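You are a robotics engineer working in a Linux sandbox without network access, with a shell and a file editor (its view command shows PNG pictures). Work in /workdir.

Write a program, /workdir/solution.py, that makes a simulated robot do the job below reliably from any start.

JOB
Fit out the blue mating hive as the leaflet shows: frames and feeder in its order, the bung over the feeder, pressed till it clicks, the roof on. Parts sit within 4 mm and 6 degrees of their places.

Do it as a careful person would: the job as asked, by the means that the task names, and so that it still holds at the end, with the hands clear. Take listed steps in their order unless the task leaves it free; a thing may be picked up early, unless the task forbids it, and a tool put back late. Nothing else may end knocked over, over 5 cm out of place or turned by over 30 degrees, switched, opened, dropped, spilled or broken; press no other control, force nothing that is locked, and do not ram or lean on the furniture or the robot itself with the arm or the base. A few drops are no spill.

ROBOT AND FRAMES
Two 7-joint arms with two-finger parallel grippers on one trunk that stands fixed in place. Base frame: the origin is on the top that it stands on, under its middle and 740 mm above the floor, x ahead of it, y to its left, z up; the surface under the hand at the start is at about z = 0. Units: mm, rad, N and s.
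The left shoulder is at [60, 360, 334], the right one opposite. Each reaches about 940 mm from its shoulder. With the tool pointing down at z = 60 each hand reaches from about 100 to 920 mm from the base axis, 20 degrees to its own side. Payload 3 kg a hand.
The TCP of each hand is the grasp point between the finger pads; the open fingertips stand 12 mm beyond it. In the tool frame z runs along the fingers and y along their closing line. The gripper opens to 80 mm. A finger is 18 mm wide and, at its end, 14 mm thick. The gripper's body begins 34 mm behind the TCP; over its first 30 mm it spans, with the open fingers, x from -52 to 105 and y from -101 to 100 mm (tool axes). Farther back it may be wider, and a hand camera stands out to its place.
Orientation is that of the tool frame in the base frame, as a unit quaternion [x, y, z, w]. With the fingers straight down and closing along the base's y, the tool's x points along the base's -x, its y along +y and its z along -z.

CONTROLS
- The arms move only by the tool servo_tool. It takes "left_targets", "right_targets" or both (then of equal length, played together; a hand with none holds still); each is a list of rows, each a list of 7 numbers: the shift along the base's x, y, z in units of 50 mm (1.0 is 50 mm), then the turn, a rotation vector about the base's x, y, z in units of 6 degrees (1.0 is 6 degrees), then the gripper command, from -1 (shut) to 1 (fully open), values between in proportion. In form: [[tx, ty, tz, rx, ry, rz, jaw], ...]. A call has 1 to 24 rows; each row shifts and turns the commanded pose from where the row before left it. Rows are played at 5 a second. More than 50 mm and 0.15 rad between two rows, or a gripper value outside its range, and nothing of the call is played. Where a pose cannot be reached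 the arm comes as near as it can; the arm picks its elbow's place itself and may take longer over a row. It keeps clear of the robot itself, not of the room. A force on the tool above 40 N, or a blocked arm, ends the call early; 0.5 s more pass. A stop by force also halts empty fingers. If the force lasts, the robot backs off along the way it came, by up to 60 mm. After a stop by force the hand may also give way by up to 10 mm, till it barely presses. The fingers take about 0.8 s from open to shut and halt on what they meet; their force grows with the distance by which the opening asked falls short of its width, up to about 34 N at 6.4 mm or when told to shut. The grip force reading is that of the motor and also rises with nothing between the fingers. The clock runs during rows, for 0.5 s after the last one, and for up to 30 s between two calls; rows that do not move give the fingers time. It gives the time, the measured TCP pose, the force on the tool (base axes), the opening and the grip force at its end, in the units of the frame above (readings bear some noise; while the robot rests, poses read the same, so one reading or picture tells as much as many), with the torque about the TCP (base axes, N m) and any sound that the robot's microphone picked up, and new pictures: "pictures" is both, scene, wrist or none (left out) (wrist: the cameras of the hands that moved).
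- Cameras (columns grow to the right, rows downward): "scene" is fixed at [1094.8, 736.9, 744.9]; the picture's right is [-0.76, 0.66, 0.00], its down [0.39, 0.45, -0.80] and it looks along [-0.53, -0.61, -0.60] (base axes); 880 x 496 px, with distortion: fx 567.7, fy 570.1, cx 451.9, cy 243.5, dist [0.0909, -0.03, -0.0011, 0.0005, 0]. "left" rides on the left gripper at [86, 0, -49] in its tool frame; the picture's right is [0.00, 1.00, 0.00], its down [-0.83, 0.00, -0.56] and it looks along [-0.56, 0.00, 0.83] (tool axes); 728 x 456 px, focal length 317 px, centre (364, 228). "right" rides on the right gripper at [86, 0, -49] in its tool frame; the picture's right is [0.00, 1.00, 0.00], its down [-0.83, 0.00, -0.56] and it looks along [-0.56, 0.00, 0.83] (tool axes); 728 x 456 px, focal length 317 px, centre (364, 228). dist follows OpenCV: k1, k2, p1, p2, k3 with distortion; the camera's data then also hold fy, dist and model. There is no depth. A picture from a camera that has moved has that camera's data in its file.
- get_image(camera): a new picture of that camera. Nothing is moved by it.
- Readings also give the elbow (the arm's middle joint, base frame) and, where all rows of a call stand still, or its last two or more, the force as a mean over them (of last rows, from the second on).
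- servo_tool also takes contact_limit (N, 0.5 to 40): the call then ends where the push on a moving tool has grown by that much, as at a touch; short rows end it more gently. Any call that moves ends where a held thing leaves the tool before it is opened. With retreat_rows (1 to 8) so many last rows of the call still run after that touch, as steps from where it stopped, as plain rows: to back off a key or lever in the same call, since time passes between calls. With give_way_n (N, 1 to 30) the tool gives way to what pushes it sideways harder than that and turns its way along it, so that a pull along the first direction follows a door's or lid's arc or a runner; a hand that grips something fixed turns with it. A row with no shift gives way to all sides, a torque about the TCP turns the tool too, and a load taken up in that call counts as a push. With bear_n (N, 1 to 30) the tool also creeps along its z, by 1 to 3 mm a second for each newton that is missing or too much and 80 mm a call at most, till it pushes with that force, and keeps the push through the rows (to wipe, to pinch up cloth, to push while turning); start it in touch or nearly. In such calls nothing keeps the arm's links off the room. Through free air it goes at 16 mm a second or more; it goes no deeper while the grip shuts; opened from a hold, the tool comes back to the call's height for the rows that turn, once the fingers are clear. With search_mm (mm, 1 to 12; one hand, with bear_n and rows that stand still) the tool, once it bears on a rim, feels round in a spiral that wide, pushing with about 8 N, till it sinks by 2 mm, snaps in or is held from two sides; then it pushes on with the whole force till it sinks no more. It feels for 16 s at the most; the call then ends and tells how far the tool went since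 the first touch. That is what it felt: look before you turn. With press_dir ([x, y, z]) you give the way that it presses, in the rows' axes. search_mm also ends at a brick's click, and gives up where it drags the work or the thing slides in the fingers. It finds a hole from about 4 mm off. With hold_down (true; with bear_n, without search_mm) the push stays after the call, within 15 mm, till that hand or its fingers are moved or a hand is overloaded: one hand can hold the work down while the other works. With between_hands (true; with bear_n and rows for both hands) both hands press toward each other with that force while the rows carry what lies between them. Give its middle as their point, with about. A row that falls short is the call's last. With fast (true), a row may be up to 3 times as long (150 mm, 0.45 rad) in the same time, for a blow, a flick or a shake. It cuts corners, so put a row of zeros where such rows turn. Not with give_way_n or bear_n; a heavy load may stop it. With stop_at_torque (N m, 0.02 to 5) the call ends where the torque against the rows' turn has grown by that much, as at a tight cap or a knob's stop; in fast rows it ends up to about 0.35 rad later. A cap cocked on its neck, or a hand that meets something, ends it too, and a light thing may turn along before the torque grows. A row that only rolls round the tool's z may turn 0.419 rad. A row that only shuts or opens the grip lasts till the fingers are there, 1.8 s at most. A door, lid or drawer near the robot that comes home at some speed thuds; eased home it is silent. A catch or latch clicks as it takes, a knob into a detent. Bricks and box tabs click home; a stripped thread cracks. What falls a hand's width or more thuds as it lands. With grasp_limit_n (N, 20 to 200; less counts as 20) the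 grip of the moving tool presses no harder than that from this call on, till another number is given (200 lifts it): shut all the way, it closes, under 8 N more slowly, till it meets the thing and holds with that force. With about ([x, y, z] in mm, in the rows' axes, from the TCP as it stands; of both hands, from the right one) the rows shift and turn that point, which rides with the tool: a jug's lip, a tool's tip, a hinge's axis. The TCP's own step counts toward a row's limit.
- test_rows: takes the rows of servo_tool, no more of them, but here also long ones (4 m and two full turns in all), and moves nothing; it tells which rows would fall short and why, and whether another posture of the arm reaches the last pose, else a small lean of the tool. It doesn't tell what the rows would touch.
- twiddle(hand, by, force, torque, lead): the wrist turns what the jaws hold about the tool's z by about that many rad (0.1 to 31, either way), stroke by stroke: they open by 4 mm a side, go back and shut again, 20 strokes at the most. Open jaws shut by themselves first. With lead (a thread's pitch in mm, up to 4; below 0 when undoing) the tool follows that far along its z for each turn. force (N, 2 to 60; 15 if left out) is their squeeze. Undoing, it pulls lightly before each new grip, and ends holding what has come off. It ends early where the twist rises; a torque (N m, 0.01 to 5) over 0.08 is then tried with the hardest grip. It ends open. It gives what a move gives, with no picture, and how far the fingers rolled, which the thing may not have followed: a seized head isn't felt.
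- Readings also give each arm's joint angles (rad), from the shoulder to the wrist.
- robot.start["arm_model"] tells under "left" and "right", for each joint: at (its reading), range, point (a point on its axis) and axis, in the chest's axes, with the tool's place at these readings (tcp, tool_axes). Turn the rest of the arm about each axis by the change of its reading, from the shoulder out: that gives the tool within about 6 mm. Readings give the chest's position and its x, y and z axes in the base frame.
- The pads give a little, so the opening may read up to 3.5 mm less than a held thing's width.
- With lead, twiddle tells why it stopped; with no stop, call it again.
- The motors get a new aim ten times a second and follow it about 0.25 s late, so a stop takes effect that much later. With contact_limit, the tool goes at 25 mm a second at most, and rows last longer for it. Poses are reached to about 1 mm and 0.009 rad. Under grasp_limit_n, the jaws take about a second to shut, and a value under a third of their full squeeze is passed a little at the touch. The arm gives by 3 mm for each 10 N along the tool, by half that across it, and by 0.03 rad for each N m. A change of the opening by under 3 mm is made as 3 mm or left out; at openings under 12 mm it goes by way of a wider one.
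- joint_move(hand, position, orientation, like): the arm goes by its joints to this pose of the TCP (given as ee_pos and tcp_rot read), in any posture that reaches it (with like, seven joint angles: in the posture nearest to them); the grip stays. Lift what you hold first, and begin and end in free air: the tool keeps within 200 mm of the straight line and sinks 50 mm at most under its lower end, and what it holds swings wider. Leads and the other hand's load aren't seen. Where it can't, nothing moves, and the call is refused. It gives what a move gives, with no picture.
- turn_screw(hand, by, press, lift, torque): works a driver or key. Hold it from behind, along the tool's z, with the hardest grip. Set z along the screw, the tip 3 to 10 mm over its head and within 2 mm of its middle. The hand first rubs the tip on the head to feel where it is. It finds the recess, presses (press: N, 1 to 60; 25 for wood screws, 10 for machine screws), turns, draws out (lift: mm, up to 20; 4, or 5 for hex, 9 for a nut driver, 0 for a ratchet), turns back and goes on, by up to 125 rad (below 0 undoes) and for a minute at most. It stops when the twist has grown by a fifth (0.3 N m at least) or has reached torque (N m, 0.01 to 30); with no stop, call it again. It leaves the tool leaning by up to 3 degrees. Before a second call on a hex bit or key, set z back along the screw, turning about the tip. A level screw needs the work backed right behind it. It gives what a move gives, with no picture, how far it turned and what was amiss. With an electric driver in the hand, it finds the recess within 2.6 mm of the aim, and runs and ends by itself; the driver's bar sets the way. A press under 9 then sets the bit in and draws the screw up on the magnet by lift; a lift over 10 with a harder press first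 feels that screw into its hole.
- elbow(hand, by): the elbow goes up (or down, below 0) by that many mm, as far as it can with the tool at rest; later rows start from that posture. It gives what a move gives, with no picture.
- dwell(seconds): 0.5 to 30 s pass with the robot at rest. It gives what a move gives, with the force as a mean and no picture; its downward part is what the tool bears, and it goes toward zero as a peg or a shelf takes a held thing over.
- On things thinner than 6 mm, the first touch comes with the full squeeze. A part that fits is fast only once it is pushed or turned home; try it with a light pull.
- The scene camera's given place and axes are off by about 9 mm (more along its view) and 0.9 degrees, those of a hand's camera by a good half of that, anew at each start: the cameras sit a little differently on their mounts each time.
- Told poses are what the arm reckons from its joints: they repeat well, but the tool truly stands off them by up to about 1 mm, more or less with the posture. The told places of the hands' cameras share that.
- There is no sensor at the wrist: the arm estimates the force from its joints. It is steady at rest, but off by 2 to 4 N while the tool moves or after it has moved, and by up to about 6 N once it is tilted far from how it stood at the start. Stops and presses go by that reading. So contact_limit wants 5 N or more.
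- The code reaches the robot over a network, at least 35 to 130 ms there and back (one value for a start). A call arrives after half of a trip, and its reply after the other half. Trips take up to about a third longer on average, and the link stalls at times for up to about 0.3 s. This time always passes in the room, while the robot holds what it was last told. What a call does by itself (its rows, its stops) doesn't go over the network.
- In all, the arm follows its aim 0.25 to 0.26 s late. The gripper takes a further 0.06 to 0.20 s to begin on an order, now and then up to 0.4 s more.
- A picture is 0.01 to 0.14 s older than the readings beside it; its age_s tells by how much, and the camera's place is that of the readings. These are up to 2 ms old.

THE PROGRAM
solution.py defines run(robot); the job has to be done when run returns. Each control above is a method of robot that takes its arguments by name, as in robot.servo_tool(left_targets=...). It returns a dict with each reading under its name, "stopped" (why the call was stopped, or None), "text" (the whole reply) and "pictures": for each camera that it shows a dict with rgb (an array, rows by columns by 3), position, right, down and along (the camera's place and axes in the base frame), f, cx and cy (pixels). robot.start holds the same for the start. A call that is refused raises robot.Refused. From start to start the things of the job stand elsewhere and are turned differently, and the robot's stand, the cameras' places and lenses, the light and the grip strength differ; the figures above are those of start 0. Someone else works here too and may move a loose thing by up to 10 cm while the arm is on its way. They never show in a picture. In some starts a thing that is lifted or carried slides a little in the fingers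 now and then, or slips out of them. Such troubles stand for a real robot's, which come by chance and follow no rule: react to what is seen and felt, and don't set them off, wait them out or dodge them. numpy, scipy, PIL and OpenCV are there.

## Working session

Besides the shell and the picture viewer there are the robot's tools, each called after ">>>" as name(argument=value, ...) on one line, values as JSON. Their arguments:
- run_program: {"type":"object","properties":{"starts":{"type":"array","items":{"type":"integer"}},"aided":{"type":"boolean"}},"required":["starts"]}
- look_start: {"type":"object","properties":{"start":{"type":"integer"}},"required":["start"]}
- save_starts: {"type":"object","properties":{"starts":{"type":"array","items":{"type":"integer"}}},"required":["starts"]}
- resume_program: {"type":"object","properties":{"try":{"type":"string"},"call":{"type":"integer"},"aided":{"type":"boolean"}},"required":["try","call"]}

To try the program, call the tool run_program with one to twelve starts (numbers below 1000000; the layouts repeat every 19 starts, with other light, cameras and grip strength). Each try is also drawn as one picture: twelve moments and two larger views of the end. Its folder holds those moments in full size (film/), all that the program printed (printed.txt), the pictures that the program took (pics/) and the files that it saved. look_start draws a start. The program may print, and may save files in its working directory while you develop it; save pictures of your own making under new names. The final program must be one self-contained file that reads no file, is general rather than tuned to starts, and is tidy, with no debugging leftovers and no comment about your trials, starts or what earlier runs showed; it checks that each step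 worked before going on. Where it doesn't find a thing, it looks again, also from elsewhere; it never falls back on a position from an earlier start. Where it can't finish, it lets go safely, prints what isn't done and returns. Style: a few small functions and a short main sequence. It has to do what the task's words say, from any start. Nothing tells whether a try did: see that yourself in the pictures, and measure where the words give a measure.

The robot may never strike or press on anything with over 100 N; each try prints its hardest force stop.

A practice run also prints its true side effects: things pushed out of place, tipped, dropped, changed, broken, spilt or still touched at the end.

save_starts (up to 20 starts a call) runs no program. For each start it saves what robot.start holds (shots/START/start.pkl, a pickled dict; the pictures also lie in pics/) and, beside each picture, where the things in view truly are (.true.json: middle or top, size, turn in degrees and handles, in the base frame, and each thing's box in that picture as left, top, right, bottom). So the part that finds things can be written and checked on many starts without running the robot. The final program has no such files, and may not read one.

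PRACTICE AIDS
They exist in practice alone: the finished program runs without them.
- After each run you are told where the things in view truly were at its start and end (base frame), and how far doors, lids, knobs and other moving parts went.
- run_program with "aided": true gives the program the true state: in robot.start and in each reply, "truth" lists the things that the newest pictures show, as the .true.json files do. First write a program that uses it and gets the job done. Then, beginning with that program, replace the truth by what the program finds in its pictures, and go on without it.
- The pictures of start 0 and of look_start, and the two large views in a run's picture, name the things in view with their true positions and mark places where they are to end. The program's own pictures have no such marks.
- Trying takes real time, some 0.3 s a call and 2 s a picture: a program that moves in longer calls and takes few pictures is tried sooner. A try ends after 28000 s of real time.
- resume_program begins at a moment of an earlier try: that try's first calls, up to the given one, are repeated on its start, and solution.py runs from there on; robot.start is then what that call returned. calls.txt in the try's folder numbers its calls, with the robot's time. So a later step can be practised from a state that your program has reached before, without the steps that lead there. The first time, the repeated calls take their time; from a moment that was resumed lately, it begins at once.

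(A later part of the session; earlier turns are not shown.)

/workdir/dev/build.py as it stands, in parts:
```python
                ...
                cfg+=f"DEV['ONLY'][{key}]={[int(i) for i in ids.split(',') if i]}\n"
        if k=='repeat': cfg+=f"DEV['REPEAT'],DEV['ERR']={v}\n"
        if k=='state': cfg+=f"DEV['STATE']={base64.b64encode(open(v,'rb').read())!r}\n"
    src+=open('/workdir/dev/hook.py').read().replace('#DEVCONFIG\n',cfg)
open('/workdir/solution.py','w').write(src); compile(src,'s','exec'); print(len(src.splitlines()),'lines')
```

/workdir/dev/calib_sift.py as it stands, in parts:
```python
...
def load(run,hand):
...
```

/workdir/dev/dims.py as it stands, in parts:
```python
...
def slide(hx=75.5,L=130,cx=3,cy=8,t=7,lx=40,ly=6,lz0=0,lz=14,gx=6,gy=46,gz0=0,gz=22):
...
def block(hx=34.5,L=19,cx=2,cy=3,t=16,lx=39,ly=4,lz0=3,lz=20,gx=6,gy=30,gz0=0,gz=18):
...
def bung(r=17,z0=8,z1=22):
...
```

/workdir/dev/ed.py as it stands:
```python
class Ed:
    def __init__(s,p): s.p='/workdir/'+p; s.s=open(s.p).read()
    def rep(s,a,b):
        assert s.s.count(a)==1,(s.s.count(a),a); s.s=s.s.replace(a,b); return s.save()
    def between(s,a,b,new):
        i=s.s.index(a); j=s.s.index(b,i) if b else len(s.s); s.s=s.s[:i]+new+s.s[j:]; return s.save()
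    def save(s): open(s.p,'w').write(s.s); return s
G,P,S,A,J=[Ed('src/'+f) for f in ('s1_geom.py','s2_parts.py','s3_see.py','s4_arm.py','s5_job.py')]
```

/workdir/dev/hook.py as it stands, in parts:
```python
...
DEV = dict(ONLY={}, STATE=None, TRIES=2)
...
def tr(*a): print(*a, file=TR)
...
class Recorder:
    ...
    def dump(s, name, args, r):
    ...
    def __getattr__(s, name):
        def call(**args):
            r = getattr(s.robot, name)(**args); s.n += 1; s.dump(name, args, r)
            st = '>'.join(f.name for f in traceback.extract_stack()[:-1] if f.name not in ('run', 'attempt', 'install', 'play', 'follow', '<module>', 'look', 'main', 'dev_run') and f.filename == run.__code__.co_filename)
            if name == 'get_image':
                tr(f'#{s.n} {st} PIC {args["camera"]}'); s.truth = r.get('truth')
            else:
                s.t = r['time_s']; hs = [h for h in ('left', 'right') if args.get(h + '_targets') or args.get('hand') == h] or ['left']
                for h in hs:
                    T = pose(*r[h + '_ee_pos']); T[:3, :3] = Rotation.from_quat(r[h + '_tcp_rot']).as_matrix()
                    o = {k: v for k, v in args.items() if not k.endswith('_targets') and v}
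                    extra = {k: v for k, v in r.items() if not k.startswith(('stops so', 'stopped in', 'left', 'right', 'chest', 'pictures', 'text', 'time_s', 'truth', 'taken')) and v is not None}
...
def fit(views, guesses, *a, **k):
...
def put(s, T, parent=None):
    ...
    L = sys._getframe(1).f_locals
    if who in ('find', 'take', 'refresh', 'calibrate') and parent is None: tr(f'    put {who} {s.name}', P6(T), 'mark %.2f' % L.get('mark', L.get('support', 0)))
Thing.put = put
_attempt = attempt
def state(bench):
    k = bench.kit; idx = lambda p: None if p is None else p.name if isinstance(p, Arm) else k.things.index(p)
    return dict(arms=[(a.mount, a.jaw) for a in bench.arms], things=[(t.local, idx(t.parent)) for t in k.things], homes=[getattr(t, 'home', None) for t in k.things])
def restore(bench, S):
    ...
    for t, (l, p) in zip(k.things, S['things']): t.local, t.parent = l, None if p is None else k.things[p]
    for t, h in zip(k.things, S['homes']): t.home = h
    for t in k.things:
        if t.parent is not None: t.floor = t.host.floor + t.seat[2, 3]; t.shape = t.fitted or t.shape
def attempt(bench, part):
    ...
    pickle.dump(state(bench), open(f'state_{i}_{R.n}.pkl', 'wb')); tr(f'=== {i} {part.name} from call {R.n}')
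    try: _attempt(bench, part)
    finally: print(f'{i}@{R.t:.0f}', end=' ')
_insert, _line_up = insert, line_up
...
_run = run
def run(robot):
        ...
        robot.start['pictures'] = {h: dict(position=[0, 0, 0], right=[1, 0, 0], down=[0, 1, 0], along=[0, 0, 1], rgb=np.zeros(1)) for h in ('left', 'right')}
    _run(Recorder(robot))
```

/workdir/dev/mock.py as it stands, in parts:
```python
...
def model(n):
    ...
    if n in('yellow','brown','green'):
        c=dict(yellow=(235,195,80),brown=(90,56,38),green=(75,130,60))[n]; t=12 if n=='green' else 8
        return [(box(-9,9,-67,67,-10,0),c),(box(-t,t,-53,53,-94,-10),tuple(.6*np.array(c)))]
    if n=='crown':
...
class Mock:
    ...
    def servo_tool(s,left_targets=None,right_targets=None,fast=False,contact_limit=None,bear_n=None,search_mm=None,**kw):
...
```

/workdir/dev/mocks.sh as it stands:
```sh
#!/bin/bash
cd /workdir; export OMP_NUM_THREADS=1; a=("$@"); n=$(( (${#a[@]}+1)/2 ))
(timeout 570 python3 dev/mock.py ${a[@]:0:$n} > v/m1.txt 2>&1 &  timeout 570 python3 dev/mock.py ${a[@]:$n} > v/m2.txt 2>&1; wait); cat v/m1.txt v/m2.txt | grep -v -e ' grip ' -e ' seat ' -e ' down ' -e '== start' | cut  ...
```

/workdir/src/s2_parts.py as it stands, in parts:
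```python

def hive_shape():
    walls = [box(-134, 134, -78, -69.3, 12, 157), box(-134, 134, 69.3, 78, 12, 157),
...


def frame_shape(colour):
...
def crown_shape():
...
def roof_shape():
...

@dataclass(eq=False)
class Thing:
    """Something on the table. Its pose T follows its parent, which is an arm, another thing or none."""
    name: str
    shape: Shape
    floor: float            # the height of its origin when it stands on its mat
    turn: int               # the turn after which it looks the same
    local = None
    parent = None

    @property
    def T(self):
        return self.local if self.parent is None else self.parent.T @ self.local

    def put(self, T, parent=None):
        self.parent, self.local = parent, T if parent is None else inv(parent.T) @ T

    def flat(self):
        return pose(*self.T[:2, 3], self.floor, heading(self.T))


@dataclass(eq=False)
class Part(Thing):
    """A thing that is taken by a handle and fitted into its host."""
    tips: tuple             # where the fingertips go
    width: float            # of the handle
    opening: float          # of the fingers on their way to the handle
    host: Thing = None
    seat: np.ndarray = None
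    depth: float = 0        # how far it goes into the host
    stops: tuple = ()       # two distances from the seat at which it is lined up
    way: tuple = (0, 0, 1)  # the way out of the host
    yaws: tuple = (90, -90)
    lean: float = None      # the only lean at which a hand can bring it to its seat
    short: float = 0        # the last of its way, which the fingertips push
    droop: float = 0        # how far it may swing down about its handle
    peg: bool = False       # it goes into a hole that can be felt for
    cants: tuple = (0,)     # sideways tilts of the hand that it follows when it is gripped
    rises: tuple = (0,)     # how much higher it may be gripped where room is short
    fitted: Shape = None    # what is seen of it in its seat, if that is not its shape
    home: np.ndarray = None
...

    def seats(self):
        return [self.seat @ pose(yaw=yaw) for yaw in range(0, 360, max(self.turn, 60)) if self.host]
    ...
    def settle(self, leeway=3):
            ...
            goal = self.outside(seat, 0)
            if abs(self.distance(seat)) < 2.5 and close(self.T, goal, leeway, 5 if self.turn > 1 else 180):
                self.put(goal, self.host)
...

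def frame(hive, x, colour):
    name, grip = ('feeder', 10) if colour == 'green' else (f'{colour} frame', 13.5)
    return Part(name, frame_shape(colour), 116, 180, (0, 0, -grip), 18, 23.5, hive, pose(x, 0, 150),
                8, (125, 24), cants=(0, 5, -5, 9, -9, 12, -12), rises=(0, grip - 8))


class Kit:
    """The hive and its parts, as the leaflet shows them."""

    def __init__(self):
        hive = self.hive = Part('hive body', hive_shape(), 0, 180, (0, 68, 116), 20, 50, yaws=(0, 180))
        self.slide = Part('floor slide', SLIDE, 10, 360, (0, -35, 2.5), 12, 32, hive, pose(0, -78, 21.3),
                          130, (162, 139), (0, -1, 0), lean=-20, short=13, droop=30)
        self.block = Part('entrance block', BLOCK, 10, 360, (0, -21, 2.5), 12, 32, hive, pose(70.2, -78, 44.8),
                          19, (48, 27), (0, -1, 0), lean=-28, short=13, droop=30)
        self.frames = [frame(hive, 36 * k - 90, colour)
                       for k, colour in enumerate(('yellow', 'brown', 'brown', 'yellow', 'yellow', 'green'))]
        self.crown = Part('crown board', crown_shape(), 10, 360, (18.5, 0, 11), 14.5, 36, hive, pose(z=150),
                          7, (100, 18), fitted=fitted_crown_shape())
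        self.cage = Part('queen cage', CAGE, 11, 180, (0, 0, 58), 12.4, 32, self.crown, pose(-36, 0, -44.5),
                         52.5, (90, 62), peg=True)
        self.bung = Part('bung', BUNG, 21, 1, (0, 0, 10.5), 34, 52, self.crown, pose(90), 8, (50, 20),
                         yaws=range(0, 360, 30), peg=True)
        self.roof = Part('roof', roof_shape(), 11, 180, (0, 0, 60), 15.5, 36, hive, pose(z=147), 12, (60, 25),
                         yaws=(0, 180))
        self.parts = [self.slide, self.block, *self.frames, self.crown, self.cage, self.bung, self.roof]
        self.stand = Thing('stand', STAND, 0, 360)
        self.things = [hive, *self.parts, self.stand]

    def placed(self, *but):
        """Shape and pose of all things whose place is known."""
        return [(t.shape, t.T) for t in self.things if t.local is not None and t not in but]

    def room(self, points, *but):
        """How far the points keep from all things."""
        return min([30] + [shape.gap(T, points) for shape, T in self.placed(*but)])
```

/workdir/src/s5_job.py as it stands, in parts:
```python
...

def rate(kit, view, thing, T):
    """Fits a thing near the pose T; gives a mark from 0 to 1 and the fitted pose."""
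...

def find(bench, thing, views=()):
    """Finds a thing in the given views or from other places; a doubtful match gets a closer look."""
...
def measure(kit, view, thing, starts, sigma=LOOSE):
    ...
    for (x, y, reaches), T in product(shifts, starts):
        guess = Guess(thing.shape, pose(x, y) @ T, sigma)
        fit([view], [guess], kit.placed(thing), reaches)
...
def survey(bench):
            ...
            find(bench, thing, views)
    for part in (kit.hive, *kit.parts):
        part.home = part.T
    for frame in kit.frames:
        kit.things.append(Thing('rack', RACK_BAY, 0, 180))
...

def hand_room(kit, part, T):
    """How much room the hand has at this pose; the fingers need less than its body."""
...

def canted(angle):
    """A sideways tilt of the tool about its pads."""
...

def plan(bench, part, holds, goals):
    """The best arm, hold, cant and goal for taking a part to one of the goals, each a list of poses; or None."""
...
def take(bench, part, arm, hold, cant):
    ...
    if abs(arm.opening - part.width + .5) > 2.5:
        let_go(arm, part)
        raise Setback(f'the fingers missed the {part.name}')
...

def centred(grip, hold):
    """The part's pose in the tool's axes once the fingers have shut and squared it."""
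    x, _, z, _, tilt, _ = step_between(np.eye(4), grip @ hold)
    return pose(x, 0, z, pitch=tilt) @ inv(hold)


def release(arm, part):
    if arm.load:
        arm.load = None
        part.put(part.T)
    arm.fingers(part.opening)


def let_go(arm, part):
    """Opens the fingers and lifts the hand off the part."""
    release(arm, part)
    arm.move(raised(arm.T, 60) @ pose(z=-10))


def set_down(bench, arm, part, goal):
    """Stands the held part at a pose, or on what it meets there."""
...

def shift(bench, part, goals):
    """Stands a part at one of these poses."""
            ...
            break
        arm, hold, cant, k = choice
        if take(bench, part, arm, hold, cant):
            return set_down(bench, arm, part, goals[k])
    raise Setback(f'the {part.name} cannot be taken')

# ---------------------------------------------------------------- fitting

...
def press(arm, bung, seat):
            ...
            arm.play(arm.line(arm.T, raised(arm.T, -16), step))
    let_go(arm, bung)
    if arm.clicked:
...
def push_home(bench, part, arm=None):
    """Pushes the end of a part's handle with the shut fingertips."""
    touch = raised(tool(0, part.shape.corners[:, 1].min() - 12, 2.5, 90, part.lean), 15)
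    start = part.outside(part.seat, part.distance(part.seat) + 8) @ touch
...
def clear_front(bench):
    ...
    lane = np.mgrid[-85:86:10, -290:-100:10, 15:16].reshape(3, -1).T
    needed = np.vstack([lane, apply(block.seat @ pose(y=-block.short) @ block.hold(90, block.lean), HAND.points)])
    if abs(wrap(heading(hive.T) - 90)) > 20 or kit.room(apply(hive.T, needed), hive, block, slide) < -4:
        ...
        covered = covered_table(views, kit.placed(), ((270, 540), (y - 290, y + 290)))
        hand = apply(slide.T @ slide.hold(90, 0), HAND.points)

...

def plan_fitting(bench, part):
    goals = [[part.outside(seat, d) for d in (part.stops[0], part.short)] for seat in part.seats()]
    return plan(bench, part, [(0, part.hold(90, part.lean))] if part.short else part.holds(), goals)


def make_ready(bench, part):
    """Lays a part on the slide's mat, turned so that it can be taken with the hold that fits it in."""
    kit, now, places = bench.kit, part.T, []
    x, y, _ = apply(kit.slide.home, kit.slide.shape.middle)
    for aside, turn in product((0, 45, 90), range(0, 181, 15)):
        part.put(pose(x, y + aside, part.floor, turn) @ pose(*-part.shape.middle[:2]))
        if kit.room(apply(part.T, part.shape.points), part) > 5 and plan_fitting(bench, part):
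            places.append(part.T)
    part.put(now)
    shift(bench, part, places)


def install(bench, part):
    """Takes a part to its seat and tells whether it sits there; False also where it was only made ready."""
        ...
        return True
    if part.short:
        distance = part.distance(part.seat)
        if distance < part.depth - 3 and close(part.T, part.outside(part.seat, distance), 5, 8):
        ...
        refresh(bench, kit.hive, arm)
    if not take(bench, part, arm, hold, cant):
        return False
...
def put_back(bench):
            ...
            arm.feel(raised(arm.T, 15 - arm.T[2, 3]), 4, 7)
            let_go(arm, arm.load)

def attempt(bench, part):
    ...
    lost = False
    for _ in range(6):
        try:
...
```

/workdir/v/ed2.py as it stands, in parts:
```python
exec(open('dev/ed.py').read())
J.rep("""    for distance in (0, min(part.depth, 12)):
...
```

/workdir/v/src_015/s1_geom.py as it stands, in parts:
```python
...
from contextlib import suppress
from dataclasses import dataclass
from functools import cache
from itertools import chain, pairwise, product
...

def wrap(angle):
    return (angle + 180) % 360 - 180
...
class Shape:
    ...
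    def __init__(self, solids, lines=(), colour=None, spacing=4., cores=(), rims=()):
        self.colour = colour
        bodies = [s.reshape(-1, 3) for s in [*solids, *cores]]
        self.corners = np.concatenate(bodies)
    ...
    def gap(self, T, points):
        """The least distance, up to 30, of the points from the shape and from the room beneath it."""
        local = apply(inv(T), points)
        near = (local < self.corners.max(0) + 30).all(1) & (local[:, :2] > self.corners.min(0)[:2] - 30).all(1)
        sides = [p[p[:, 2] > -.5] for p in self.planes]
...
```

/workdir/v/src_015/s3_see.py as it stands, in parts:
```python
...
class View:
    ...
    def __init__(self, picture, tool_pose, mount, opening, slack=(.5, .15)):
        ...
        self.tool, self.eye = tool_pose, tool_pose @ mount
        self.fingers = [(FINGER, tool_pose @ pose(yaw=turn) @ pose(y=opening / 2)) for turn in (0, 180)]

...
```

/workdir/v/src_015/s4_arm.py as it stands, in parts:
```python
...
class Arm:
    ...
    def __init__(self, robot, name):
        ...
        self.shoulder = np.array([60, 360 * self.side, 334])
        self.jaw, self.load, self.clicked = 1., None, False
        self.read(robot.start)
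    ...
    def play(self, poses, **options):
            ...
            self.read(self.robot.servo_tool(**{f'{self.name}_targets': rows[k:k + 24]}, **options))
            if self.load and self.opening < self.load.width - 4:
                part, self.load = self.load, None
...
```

```bash
cd /workdir && export OMP_NUM_THREADS=1 && cp -r src v/src_016a && cat > v/ed3.py <<'E'
exec(open('dev/ed.py').read())
G.rep("from dataclasses import dataclass\n","from dataclasses import dataclass, field\n")
G.rep("""def wrap(angle):""","""def tilt(T):
    return np.degrees(np.arccos(np.clip(T[2, 2], -1, 1)))


def wrap(angle):""")
G.rep("        self.colour = colour\n","        self.solids, self.colour = solids, colour\n")
G.between("        local = apply(inv(T), points)\n        near","def hive_shape" if False else None,'''        corners = apply(T, self.corners)
        near = (points < corners.max(0) + 30).all(1) & (points[:, :2] > corners.min(0)[:2] - 30).all(1)
        local = apply(inv(T), points[near]).T
        sides = [p[p[:, :3] @ T[2, :3] > -.5] for p in self.planes]
        return min((p[:, :3] @ local + p[:, 3:]).max(0).min(initial=30) for p in sides)

    def lying(self, turn):
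        """Its pose when it is turned like this and rests on the plane z = 0, its middle over the origin."""
        corners = apply(turn, self.corners)
        x, y, _ = (corners.min(0) + corners.max(0)) / 2
        return pose(-x, -y, -corners[:, 2].min()) @ turn
''')
P.between("@dataclass(eq=False)\nclass Thing","    def seats(self)",'''@dataclass(eq=False)
class Handle:
    """Two faces by which a part is taken, in the axes of the ground that the part lies on."""
    tips: tuple                         # where the fingertips go
    width: float
    opening: float                      # of the fingers on their way to it
    yaws: tuple = (90, -90)
    leans: tuple = (0, 15, -15, 28)
    rises: tuple = (0,)                 # how much higher it may be gripped where room is short
    cants: tuple = (0,)                 # sideways tilts of the hand that the part follows when it is gripped
    lie: np.ndarray = field(default_factory=pose)
    fallen: Shape = None                # the part as it lies, if that is not upright

    def suits(self, T):
        return tilt(T @ inv(self.lie)) < 25

    def holds(self):
        """Poses of the tool in the part's axes, each after how much it is disliked."""
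        for yaw, lean, rise in product(self.yaws, self.leans, self.rises):
            length = 12 * np.cos(np.radians(lean)) + 9 * abs(np.sin(np.radians(lean)))
            yield abs(lean) / 2 + 2 * rise, inv(self.lie) @ raised(tool(*self.tips, yaw, lean), length + rise)


def fallen(shape, spin, pitch, pinch, width):
    """The handle at a point of a part that has fallen over."""
    lie = shape.lying(pose(pitch=pitch) @ pose(yaw=spin))
    x, _, z = apply(lie, pinch)
    return Handle((x, 0, max(2.5, z - 12)), width, width + 20, (0, 180), (55, 40, 25, -28), lie=lie,
                  fallen=Shape([apply(lie, solid) for solid in shape.solids], colour=shape.colour, spacing=2))


@dataclass(eq=False)
class Thing:
    """Something on the table. Its pose T follows its parent, which is an arm, another thing or none."""
    name: str
    shape: Shape
    floor: float            # the height of its origin when it stands on its mat
    turn: int               # the turn after which it looks the same
    handles: tuple = ()     # it is fitted by the first
    local = None
    parent = None

    @property
    def T(self):
        return self.local if self.parent is None else self.parent.T @ self.local

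    def put(self, T, parent=None):
        self.parent, self.local = parent, T if parent is None else inv(parent.T) @ T

    def flat(self):
        return pose(*self.T[:2, 3], self.floor, heading(self.T))


@dataclass(eq=False)
class Part(Thing):
    """A thing that is fitted into its host."""
    host: Thing = None
    seat: np.ndarray = None
    depth: float = 0        # how far it goes into the host
    stops: tuple = ()       # two distances from the seat at which it is lined up
    way: tuple = (0, 0, 1)  # the way out of the host
    short: float = 0        # the last of its way, which the fingertips push
    droop: float = 0        # how far it may swing down about its handle
    peg: bool = False       # it goes into a hole that can be felt for
    fitted: Shape = None    # what is seen of it in its seat, if that is not its shape
    home: np.ndarray = None

    def hold(self):
        return next(self.handles[0].holds())[1]

''')
P.rep("close(self.T, goal, leeway, 5 if self.turn > 1 else 180)","close(self.T, goal, leeway, 5)")
P.between("def frame(hive","        self.parts = [self.slide",'''def frame(hive, x, colour):
    name, grip = ('feeder', 10) if colour == 'green' else (f'{colour} frame', 13.5)
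    bar = Handle((0, 0, -grip), 18, 23.5, rises=(0, grip - 8), cants=(0, 5, -5, 9, -9, 12, -12))
    return Part(name, frame_shape(colour), 116, 180, [bar], hive, pose(x, 0, 150), 8, (125, 24))


def drawer_handles(y, lean):
    """A hand gets a part into the hive's front at one lean only; elsewhere it is free."""
    return [Handle((0, y, 2.5), 12, 32, [90], [lean]), Handle((0, y, 2.5), 12, 32)]


class Kit:
    """The hive and its parts, as the leaflet shows them."""

    def __init__(self):
        hive = self.hive = Part('hive body', hive_shape(), 0, 180, [Handle((0, 68, 116), 20, 50, (0, 180))])
        self.slide = Part('floor slide', SLIDE, 10, 360, drawer_handles(-35, -20),
                          hive, pose(0, -78, 21.3), 130, (162, 139), (0, -1, 0), short=13, droop=30)
        handles = [*drawer_handles(-21, -28), Handle((0, -5, 2.5), 47.5, 66, (0, 180)),
                   *(fallen(BLOCK, -90, pitch, (0, -21, 9), 12) for pitch in (90, 163))]
        self.block = Part('entrance block', BLOCK, 10, 360, handles,
                          hive, pose(70.2, -78, 44.8), 19, (48, 27), (0, -1, 0), short=13, droop=30)
        self.frames = [frame(hive, 36 * k - 90, colour)
                       for k, colour in enumerate(('yellow', 'brown', 'brown', 'yellow', 'yellow', 'green'))]
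        self.crown = Part('crown board', crown_shape(), 10, 360, [Handle((18.5, 0, 11), 14.5, 36)],
                          hive, pose(z=150), 7, (100, 18), fitted=fitted_crown_shape())
        handles = [Handle((0, 0, 58), 12.4, 32), fallen(CAGE, 0, 85, (0, 0, 69), 32),
                   fallen(CAGE, 90, 84.5, (0, 0, 69), 12.4)]
        self.cage = Part('queen cage', CAGE, 11, 180, handles, self.crown, pose(-36, 0, -44.5), 52.5, (90, 62), peg=True)
        handles = [Handle((0, 0, 10.5), 34, 52, range(0, 360, 30)),
                   *(fallen(BUNG, 0, pitch, (0, 0, 15), 34) for pitch in (53, 90, 180))]
        self.bung = Part('bung', BUNG, 21, 1, handles, self.crown, pose(90), 8, (50, 20), peg=True)
        self.roof = Part('roof', roof_shape(), 11, 180, [Handle((0, 0, 60), 15.5, 36, (0, 180))],
                         hive, pose(z=147), 12, (60, 25))
''')
P.rep("        self.things = [hive, *self.parts, self.stand]\n","        self.things = [hive, *self.parts, self.stand]\n        self.mat = None     # where the slide lay at first\n")
A.rep("self.jaw, self.load, self.clicked = 1., None, False","self.jaw, self.load, self.handle, self.clicked = 1., None, None, False")
A.rep("self.opening < self.load.width - 4","self.opening < self.handle.width - 4")
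J.between("def rate(kit","def find(bench",'''def rate(kit, view, thing, shape, T):
    """Fits a thing's shape near the pose T; gives a mark from 0 to 1 and the fitted pose."""
    blockers = kit.placed(thing)
    guess = Guess(shape, T, LOOSE)
    fit([view], [guess], blockers, (5, 3, 2))
    if any(norm(at[:3, 3] - guess.T[:3, 3]) < 8 and other.colour == shape.colour for other, at in blockers):
        return 0, guess.T
    shown = view.shows(apply(guess.T, top_probes(shape)[0]), view.eye, blockers).mean()
    return guess.support * (1 + tint(view, shape, guess.T, blockers)) / 2 * min(1, .5 + .6 * shown), guess.T


def candidates(kit, view, thing, heights):
    """Poses at which an upright thing may be in this view."""
    if thing in kit.frames[:-1] and thing.local is None:
        return [kit.frames[-1].T @ pose(40 * k) for k in range(-5, 6)]
    found = [T for z in heights for T in search(view, thing.shape, z, view.area, thing.turn, 5)]
    if thing is kit.stand:
        for T in search(view, BUNG, kit.bung.floor, view.area, 1, 3):
            found += search(view, STAND, 0, T[:2, 3:] + (-60, 60), 360, 2)
    if thing in (kit.stand, kit.crown):
        found += [T @ pose(yaw=180) for T in found]
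    if thing is kit.bung:
        found.append(kit.stand.T @ pose(-50, 0, thing.floor))
    if thing.local is not None:
        found += [thing.T, *(thing.outside(seat, 0) for seat in thing.seats())]
    return found


def spot(kit, views, thing):
    """The mark and the pose of the best match for a thing. One that was lost may lie on the table or the hive."""
    matches, grounds = [], () if thing.local is None or thing is kit.hive else (5, 158)
    for view in views:
        heights = [thing.floor + error for error in ((0, -12, 12) if view.slack[0] > 1 else (0,))]
        matches += [rate(kit, view, thing, thing.shape, T) for T in candidates(kit, view, thing, [*heights, *grounds])]
        for handle, z in product(thing.handles, grounds):
            for T in search(view, handle.fallen, z, view.area, 360, 3) if handle.fallen else ():
                mark, T = rate(kit, view, thing, handle.fallen, T)
                matches.append((mark - .03, T @ handle.lie))
    return best(matches)


''')
S.rep("        self.fingers = [(FINGER","        self.area = (180, 760), (self.eye[1, 3] - 560, self.eye[1, 3] + 560)\n        self.fingers = [(FINGER")
J.rep("guess = Guess(thing.shape, pose(x, y) @ T, sigma)","guess = Guess(thing.shape, pose(x, y) @ T, sigma, pose(*T[:3, 3]))")
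J.rep("""    for part in (kit.hive, *kit.parts):
        part.home = part.T
""","""    kit.mat = apply(kit.slide.T, SLIDE.middle)[:2]
""")
J.between("def hand_room","def canted",'''def hand_room(kit, part, handle, T):
    """How much room the hand has at this pose; the fingers need less than its body."""
    body, tips = apply(T, HAND.points), apply(T, finger_points(handle.opening))
    return min(kit.room(body, part), kit.room(tips, part) + 8, body[:, 2].min() - 10, tilt(T) - 115)


''')
J.between("def plan(bench","def centred",'''def plan(bench, part, handles, goals):
    """The best way to take a part to one of the goals, each a list of poses: (arm, handle, hold, cant), its index."""
    kit, choices = bench.kit, []
    for handle, (dislike, hold) in ((h, hold) for h in handles if h.suits(part.T) for hold in h.holds()):
        rooms = {cant: hand_room(kit, part, handle, part.T @ hold @ canted(cant)) for cant in handle.cants}
        cant = max(rooms, key=lambda cant: min(rooms[cant], 7) - abs(cant) / 20)
        start = part.T @ hold @ canted(cant)
        for k, goal in enumerate(goals if rooms[cant] > 3 else []):
            room = min(rooms[cant], *(hand_room(kit, part, handle, T @ hold) for T in goal))
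            way = step_between(part.T, goal[0])
            for arm in bench.arms if room > -4 else []:
                poses = start, raised(start, 60), *(T @ hold for T in goal)
                ease = min(min(arm.ease(T), 2 * kit.room(arm.wrist(T), part) - 12) for T in poses)
                mark = 2 * min(room, 14) + min(ease, 30) - dislike - (norm(way[:2]) + norm(way[3:])) / 30
                if ease > 0:
                    choices.append((mark + 5 * (arm.side > 0), ((arm, handle, hold, canted(cant)), k)))
    return best(choices)[1]


def confirm(bench, arm, part):
    """Measures a part from close by; tells whether it is about where it was expected."""
    view, expected = arm.look(), part.T
    starts = [expected, part.flat()] if tilt(expected) < 25 else [expected]
    support, T = measure(bench.kit, view, part, starts)
    if support < .7:
        support, T = best([(support + .05, T), measure(bench.kit, view, part, starts, ASKEW)])
    if support < .6:
        find(bench, part)
        return False
    part.put(pose(*T[:3, 3], heading(expected)) if part.turn == 1 and tilt(T) < 25 else T)
    return close(expected, part.T, 12, 8)


def take(bench, part, arm, handle, hold, cant):
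    """Takes a part and lifts it; tells False where it has been moved."""
    arm.handle, arm.clicked = handle, False
    arm.set_opening(handle.opening)
    bench.use(arm).travel(raised(part.T @ hold @ cant, 60), bench.kit)
    if not confirm(bench, arm, part):
        return False
    grasp = part.T @ hold @ cant
    arm.move(raised(grasp, 35))
    if arm.feel(grasp, 5) > 3:
        arm.move(raised(arm.T, 50))
        raise Setback(f'something is in the way of the {part.name}')
    arm.fingers(0)
    if abs(arm.opening - handle.width + .5) > 2.5:
        let_go(arm)
        raise Setback(f'the fingers missed the {part.name}')
    if part.home is None or handle.fallen or part.T[2, 3] < part.floor + 25:
        part.home = part.T
    arm.load = part
    part.put(arm.T @ centred(inv(arm.T @ inv(cant)) @ part.T, hold), arm)
    arm.follow([raised(arm.T, 5), *arm.line(raised(arm.T, 10), raised(arm.T @ inv(cant), 24), 15, 6)])
    return True


''')
J.between("def centred","def set_down",'''def centred(grip, hold):
    """The part's pose in the tool's axes once the fingers have shut and squared it."""
    x, _, z, _, pitch, _ = step_between(np.eye(4), grip @ hold)
    return pose(x, 0, z, pitch=pitch) @ inv(hold)


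def release(arm):
    if arm.load:
        arm.load.put(arm.load.T)
        arm.load = None
    arm.fingers(arm.handle.opening)


def let_go(arm):
    """Opens the fingers and lifts the hand off the part."""
    release(arm)
    arm.move(raised(arm.T, 60) @ pose(z=-10))


''')
J.between("def shift(bench","# ---------------------------------------------------------------- fitting",'''def shift(bench, part, *choices):
    """Lays a part at one of the poses in the first of these lists that has one within reach."""
    for _ in range(3):
        plans = ((plan(bench, part, part.handles, [[T] for T in goals]), goals) for goals in choices)
        (grip, k), goals = next((found for found in plans if found[0]), ((None, None), None))
        if not grip:
            break
        if take(bench, part, *grip):
            return set_down(bench, grip[0], part, goals[k])
    raise Setback(f'the {part.name} cannot be taken')


def on_mat(kit, part, turn, yaws):
    """Free places on the slide's mat for a part that is turned like this."""
    poses = (pose(*kit.mat + (0, aside), 10, yaw) @ part.shape.lying(turn) for aside, yaw in product((0, 45, 90), yaws))
    return [T for T in poses if kit.room(apply(T, part.shape.points), part) > 5]


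def stand_up(bench, part):
    """Turns a fallen part upright, or from its back on its side; it may tip the last of the way by itself."""
    for lie in [handle.lie for handle in part.handles if handle.suits(part.T)][:1]:
        turn = (90 if tilt(lie) > 120 else 0) - tilt(lie)
        shift(bench, part, *(on_mat(bench.kit, part, pose(pitch=turn + rest) @ lie, range(0, 360, 30))
                             for rest in (0, 10, 20)))
    find(bench, part)


''')
J.s=J.s.replace("let_go(arm, part)","let_go(arm)").replace("let_go(arm, bung)","let_go(arm)").replace("let_go(arm, arm.load)","let_go(arm)").replace("release(arm, part)","release(arm)"); J.save()
J.rep("2.5, 90, part.lean), 15)","2.5, 90, part.handles[0].leans[0]), 15)")
J.rep("block.hold(90, block.lean)","block.hold()")
J.rep("slide.T @ slide.hold(90, 0)","slide.T @ next(slide.handles[1].holds())[1]")
J.between("def plan_fitting","def install",'''def plan_fitting(bench, part):
    goals = [[part.outside(seat, d) for d in (part.stops[0], part.short)] for seat in part.seats()]
    return plan(bench, part, part.handles[:1], goals)


def make_ready(bench, part):
    """Lays a part on the slide's mat, turned so that it can be taken with the hold that fits it in."""
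    now, places = part.T, []
    for T in on_mat(bench.kit, part, pose(), range(0, 181, 15)):
        part.put(T)
        if plan_fitting(bench, part):
            places.append(T)
    part.put(now)
    shift(bench, part, places)


''')
J.rep("""    if part.short:
        distance = part.distance""","""    if tilt(part.T) > 25:
        return stand_up(bench, part)
    if part.short:
        distance = part.distance""")
J.rep("""    arm, hold, cant, k = choice
    seat = part.seats()[k]
""","""    grip, k = choice
    arm, seat = grip[0], part.seats()[k]
""")
J.rep("if not take(bench, part, arm, hold, cant):","if not take(bench, part, *grip):")
J.rep("for _ in range(6):","for _ in range(9):")
H=Ed('dev/hook.py')
H.rep("homes=[getattr(t, 'home', None) for t in k.things])","homes=[getattr(t, 'home', None) for t in k.things], mat=k.mat)")
H.rep("    for t, h in zip(k.things, S['homes']): t.home = h\n","    for t, h in zip(k.things, S['homes']): t.home = h\n    k.mat = S['mat'] if 'mat' in S else apply(k.slide.home, SLIDE.middle)[:2]\n")
H.rep("('find', 'take', 'refresh', 'calibrate')","('find', 'confirm', 'refresh', 'calibrate')")
E
python3 v/ed3.py && tail -22 src/s1_geom.py | head -30 && python3 dev/build.py && dev/mocks.sh 0 5
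```

```text
            enter = np.where(slope < 0, cross, 0).max(0)
            leave = np.where(slope > 0, cross, np.inf).min(0)
            first = np.minimum(first, np.where(enter < leave, enter, np.inf))
        return first

    def tops(self, points):
        """The height of the shape over these points; -inf beside it."""
        return 1e6 * (1 - self.entry(np.eye(4), [0, 0, 1e6], points * [1, 1, 0]))

    def gap(self, T, points):
        """The least distance, up to 30, of the points from the shape and from the room beneath it."""
        corners = apply(T, self.corners)
        near = (points < corners.max(0) + 30).all(1) & (points[:, :2] > corners.min(0)[:2] - 30).all(1)
        local = apply(inv(T), points[near]).T
        sides = [p[p[:, :3] @ T[2, :3] > -.5] for p in self.planes]
        return min((p[:, :3] @ local + p[:, 3:]).max(0).min(initial=30) for p in sides)

    def lying(self, turn):
        """Its pose when it is turned like this and rests on the plane z = 0, its middle over the origin."""
        corners = apply(turn, self.corners)
        x, y, _ = (corners.min(0) + corners.max(0)) / 2
        return pose(-x, -y, -corners[:, 2].min()) @ turn
1336 lines
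Trying again, as the feeder has shifted in the fingers.
Trying again, as the feeder has shifted in the fingers.
Trying again, as the feeder has shifted in the fingers.
   MOCK t=338 !!load hits green rack
Trying again, as the feeder has shifted in the fingers.
   MOCK t=371 !!load hits green rack
Trying again, as the feeder has shifted in the fingers.
   MOCK t=404 !!load hits green rack
Trying again, as the feeder has shifted in the fingers.
   MOCK t=436 !!load hits green rack
Trying again, as the feeder has shifted in the fingers.
   MOCK t=469 !!load hits green rack
Trying again, as the feeder has shifted in the fingers.
   MOCK t=499 !!load hits green rack
   MOCK t=519 !!load hits green rack
Trying again, as the feeder has shifted in the fingers.
Stopped, as the feeder would not go into its place. Not fitted: feeder, crown board, queen cage, bung, roof
END 0 sim 538 calls 227 pics 72 real 60 seated 7 warn 7
   MOCK t=17 !!arms near
   MOCK t=85 !!hand hits block
Trying again, as the fingers missed the entrance block.
Trying again, as the feeder has shifted in the fingers.
Trying again, as the feeder has shifted in the fingers.
Trying again, as the feeder has shifted in the fingers.
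   MOCK t=392 !!load hits green rack
Trying again, as the feeder has shifted in the fingers.
   MOCK t=420 !!load hits green rack
Trying again, as the feeder has shifted in the fingers.
   MOCK t=448 !!load hits green rack
Trying again, as the feeder has shifted in the fingers.
   MOCK t=476 !!load hits green rack
Trying again, as the feeder has shifted in the fingers.
   MOCK t=504 !!load hits green rack
   MOCK t=521 !!load hits green rack
Trying again, as the feeder has shifted in the fingers.
   MOCK t=549 !!load hits green rack
Trying again, as the feeder has shifted in the fingers.
Stopped, as the feeder would not go into its place. Not fitted: feeder, crown board, queen cage, bung, roof
END 5 sim 566 calls 258 pics 83 real 69 seated 7 warn 9
```

```bash
cd /workdir && export OMP_NUM_THREADS=1 && cat > v/ed4.py <<'E'
exec(open('dev/ed.py').read())
M=Ed('dev/mock.py')
M.rep("return [(box(-9,9,-67,67,-10,0),c),(box(-t,t,-53,53,-94,-10),tuple(.6*np.array(c)))]","return [(box(-9,9,-67,67,-10,0),c),(box(-t,t,-53,53,-94,-11.5 if t>8 else -10),tuple(.6*np.array(c)))]+[(box(-5.35,5.35,-19.8,19.8,-5,.05),(5,15,5))]*(t>8)")
M.rep("t=12 if n=='green'","t=11.8 if n=='green'")
P.rep("yield abs(lean) / 2 + 2 * rise, inv(self.lie) @ raised(tool(*self.tips, yaw, lean), length + rise)","""hold = inv(self.lie) @ raised(tool(*self.tips, yaw, lean), length + rise)
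            yield abs(lean) / 2 + 2 * rise + self.width / 2, hold""")
E
python3 v/ed4.py && python3 dev/build.py && dev/mocks.sh 0 5 15 18
```

```text
1337 lines
END 0 sim 394 calls 174 pics 58 real 46 seated 12 warn 0
   MOCK t=17 !!arms near
END 5 sim 415 calls 191 pics 63 real 53 seated 12 warn 1
   MOCK t=17 !!arms near
END 15 sim 420 calls 192 pics 63 real 51 seated 12 warn 1
END 18 sim 422 calls 192 pics 63 real 50 seated 12 warn 0
```

```bash
cd /workdir && export OMP_NUM_THREADS=1 && cat > v/ed5.py <<'E'
exec(open('dev/ed.py').read())
H=Ed('dev/hook.py')
H.rep("""        def call(**args):
            r = getattr""","""        def call(**args):
            names = [f.name for f in traceback.extract_stack()]
            if name == 'servo_tool' and DEV.get('NOW') and 'insert' in names and 'travel' in names:
                key = [k for k in args if k.endswith('_targets')][0]; rows = [list(r) for r in args[key]]; w = DEV.pop('NOW')
                k = int(RNG.integers(0, max(1, len(rows) - 2))); tr(f'    DROP at row {k} of {len(rows)}')
                rows = rows[:k + 3]
                for r in rows[k:]: r[6] = min(1., (w + 14) / 40 - 1)
                r = s.robot.servo_tool(**{key: rows}); s.n += 1; s.dump(name, {key: rows}, r)
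                args = {key: [[0, 0, 0, 0, 0, 0, -1.]]}
            r = getattr""")
H.rep("""    try: _attempt(bench, part)
""","""    if i in DEV.get('DROP', ()): DEV['NOW'] = part.handles[0].width
    try: _attempt(bench, part)
    except Setback as e:
        if 'DROP' not in DEV: raise
        print('FAILED', e); put_back(bench)
""")
H.rep("    _run(Recorder(robot))","    global RNG; RNG = np.random.default_rng(int(robot.start['pictures']['left']['rgb'].sum()) + DEV.get('SEED', 0))\n    _run(Recorder(robot))")
B=Ed('dev/build.py'); B.rep("        if k=='repeat'","        if k=='drop': cfg+=f\"DEV['DROP']=[{v}]\\n\"\n        if k=='seed': cfg+=f\"DEV['SEED']={v}\\n\"\n        if k=='repeat'")
E
python3 v/ed5.py && python3 dev/build.py 'only=*:0,1,8,9,10' drop=1,9,10
```

```text
1352 lines
```

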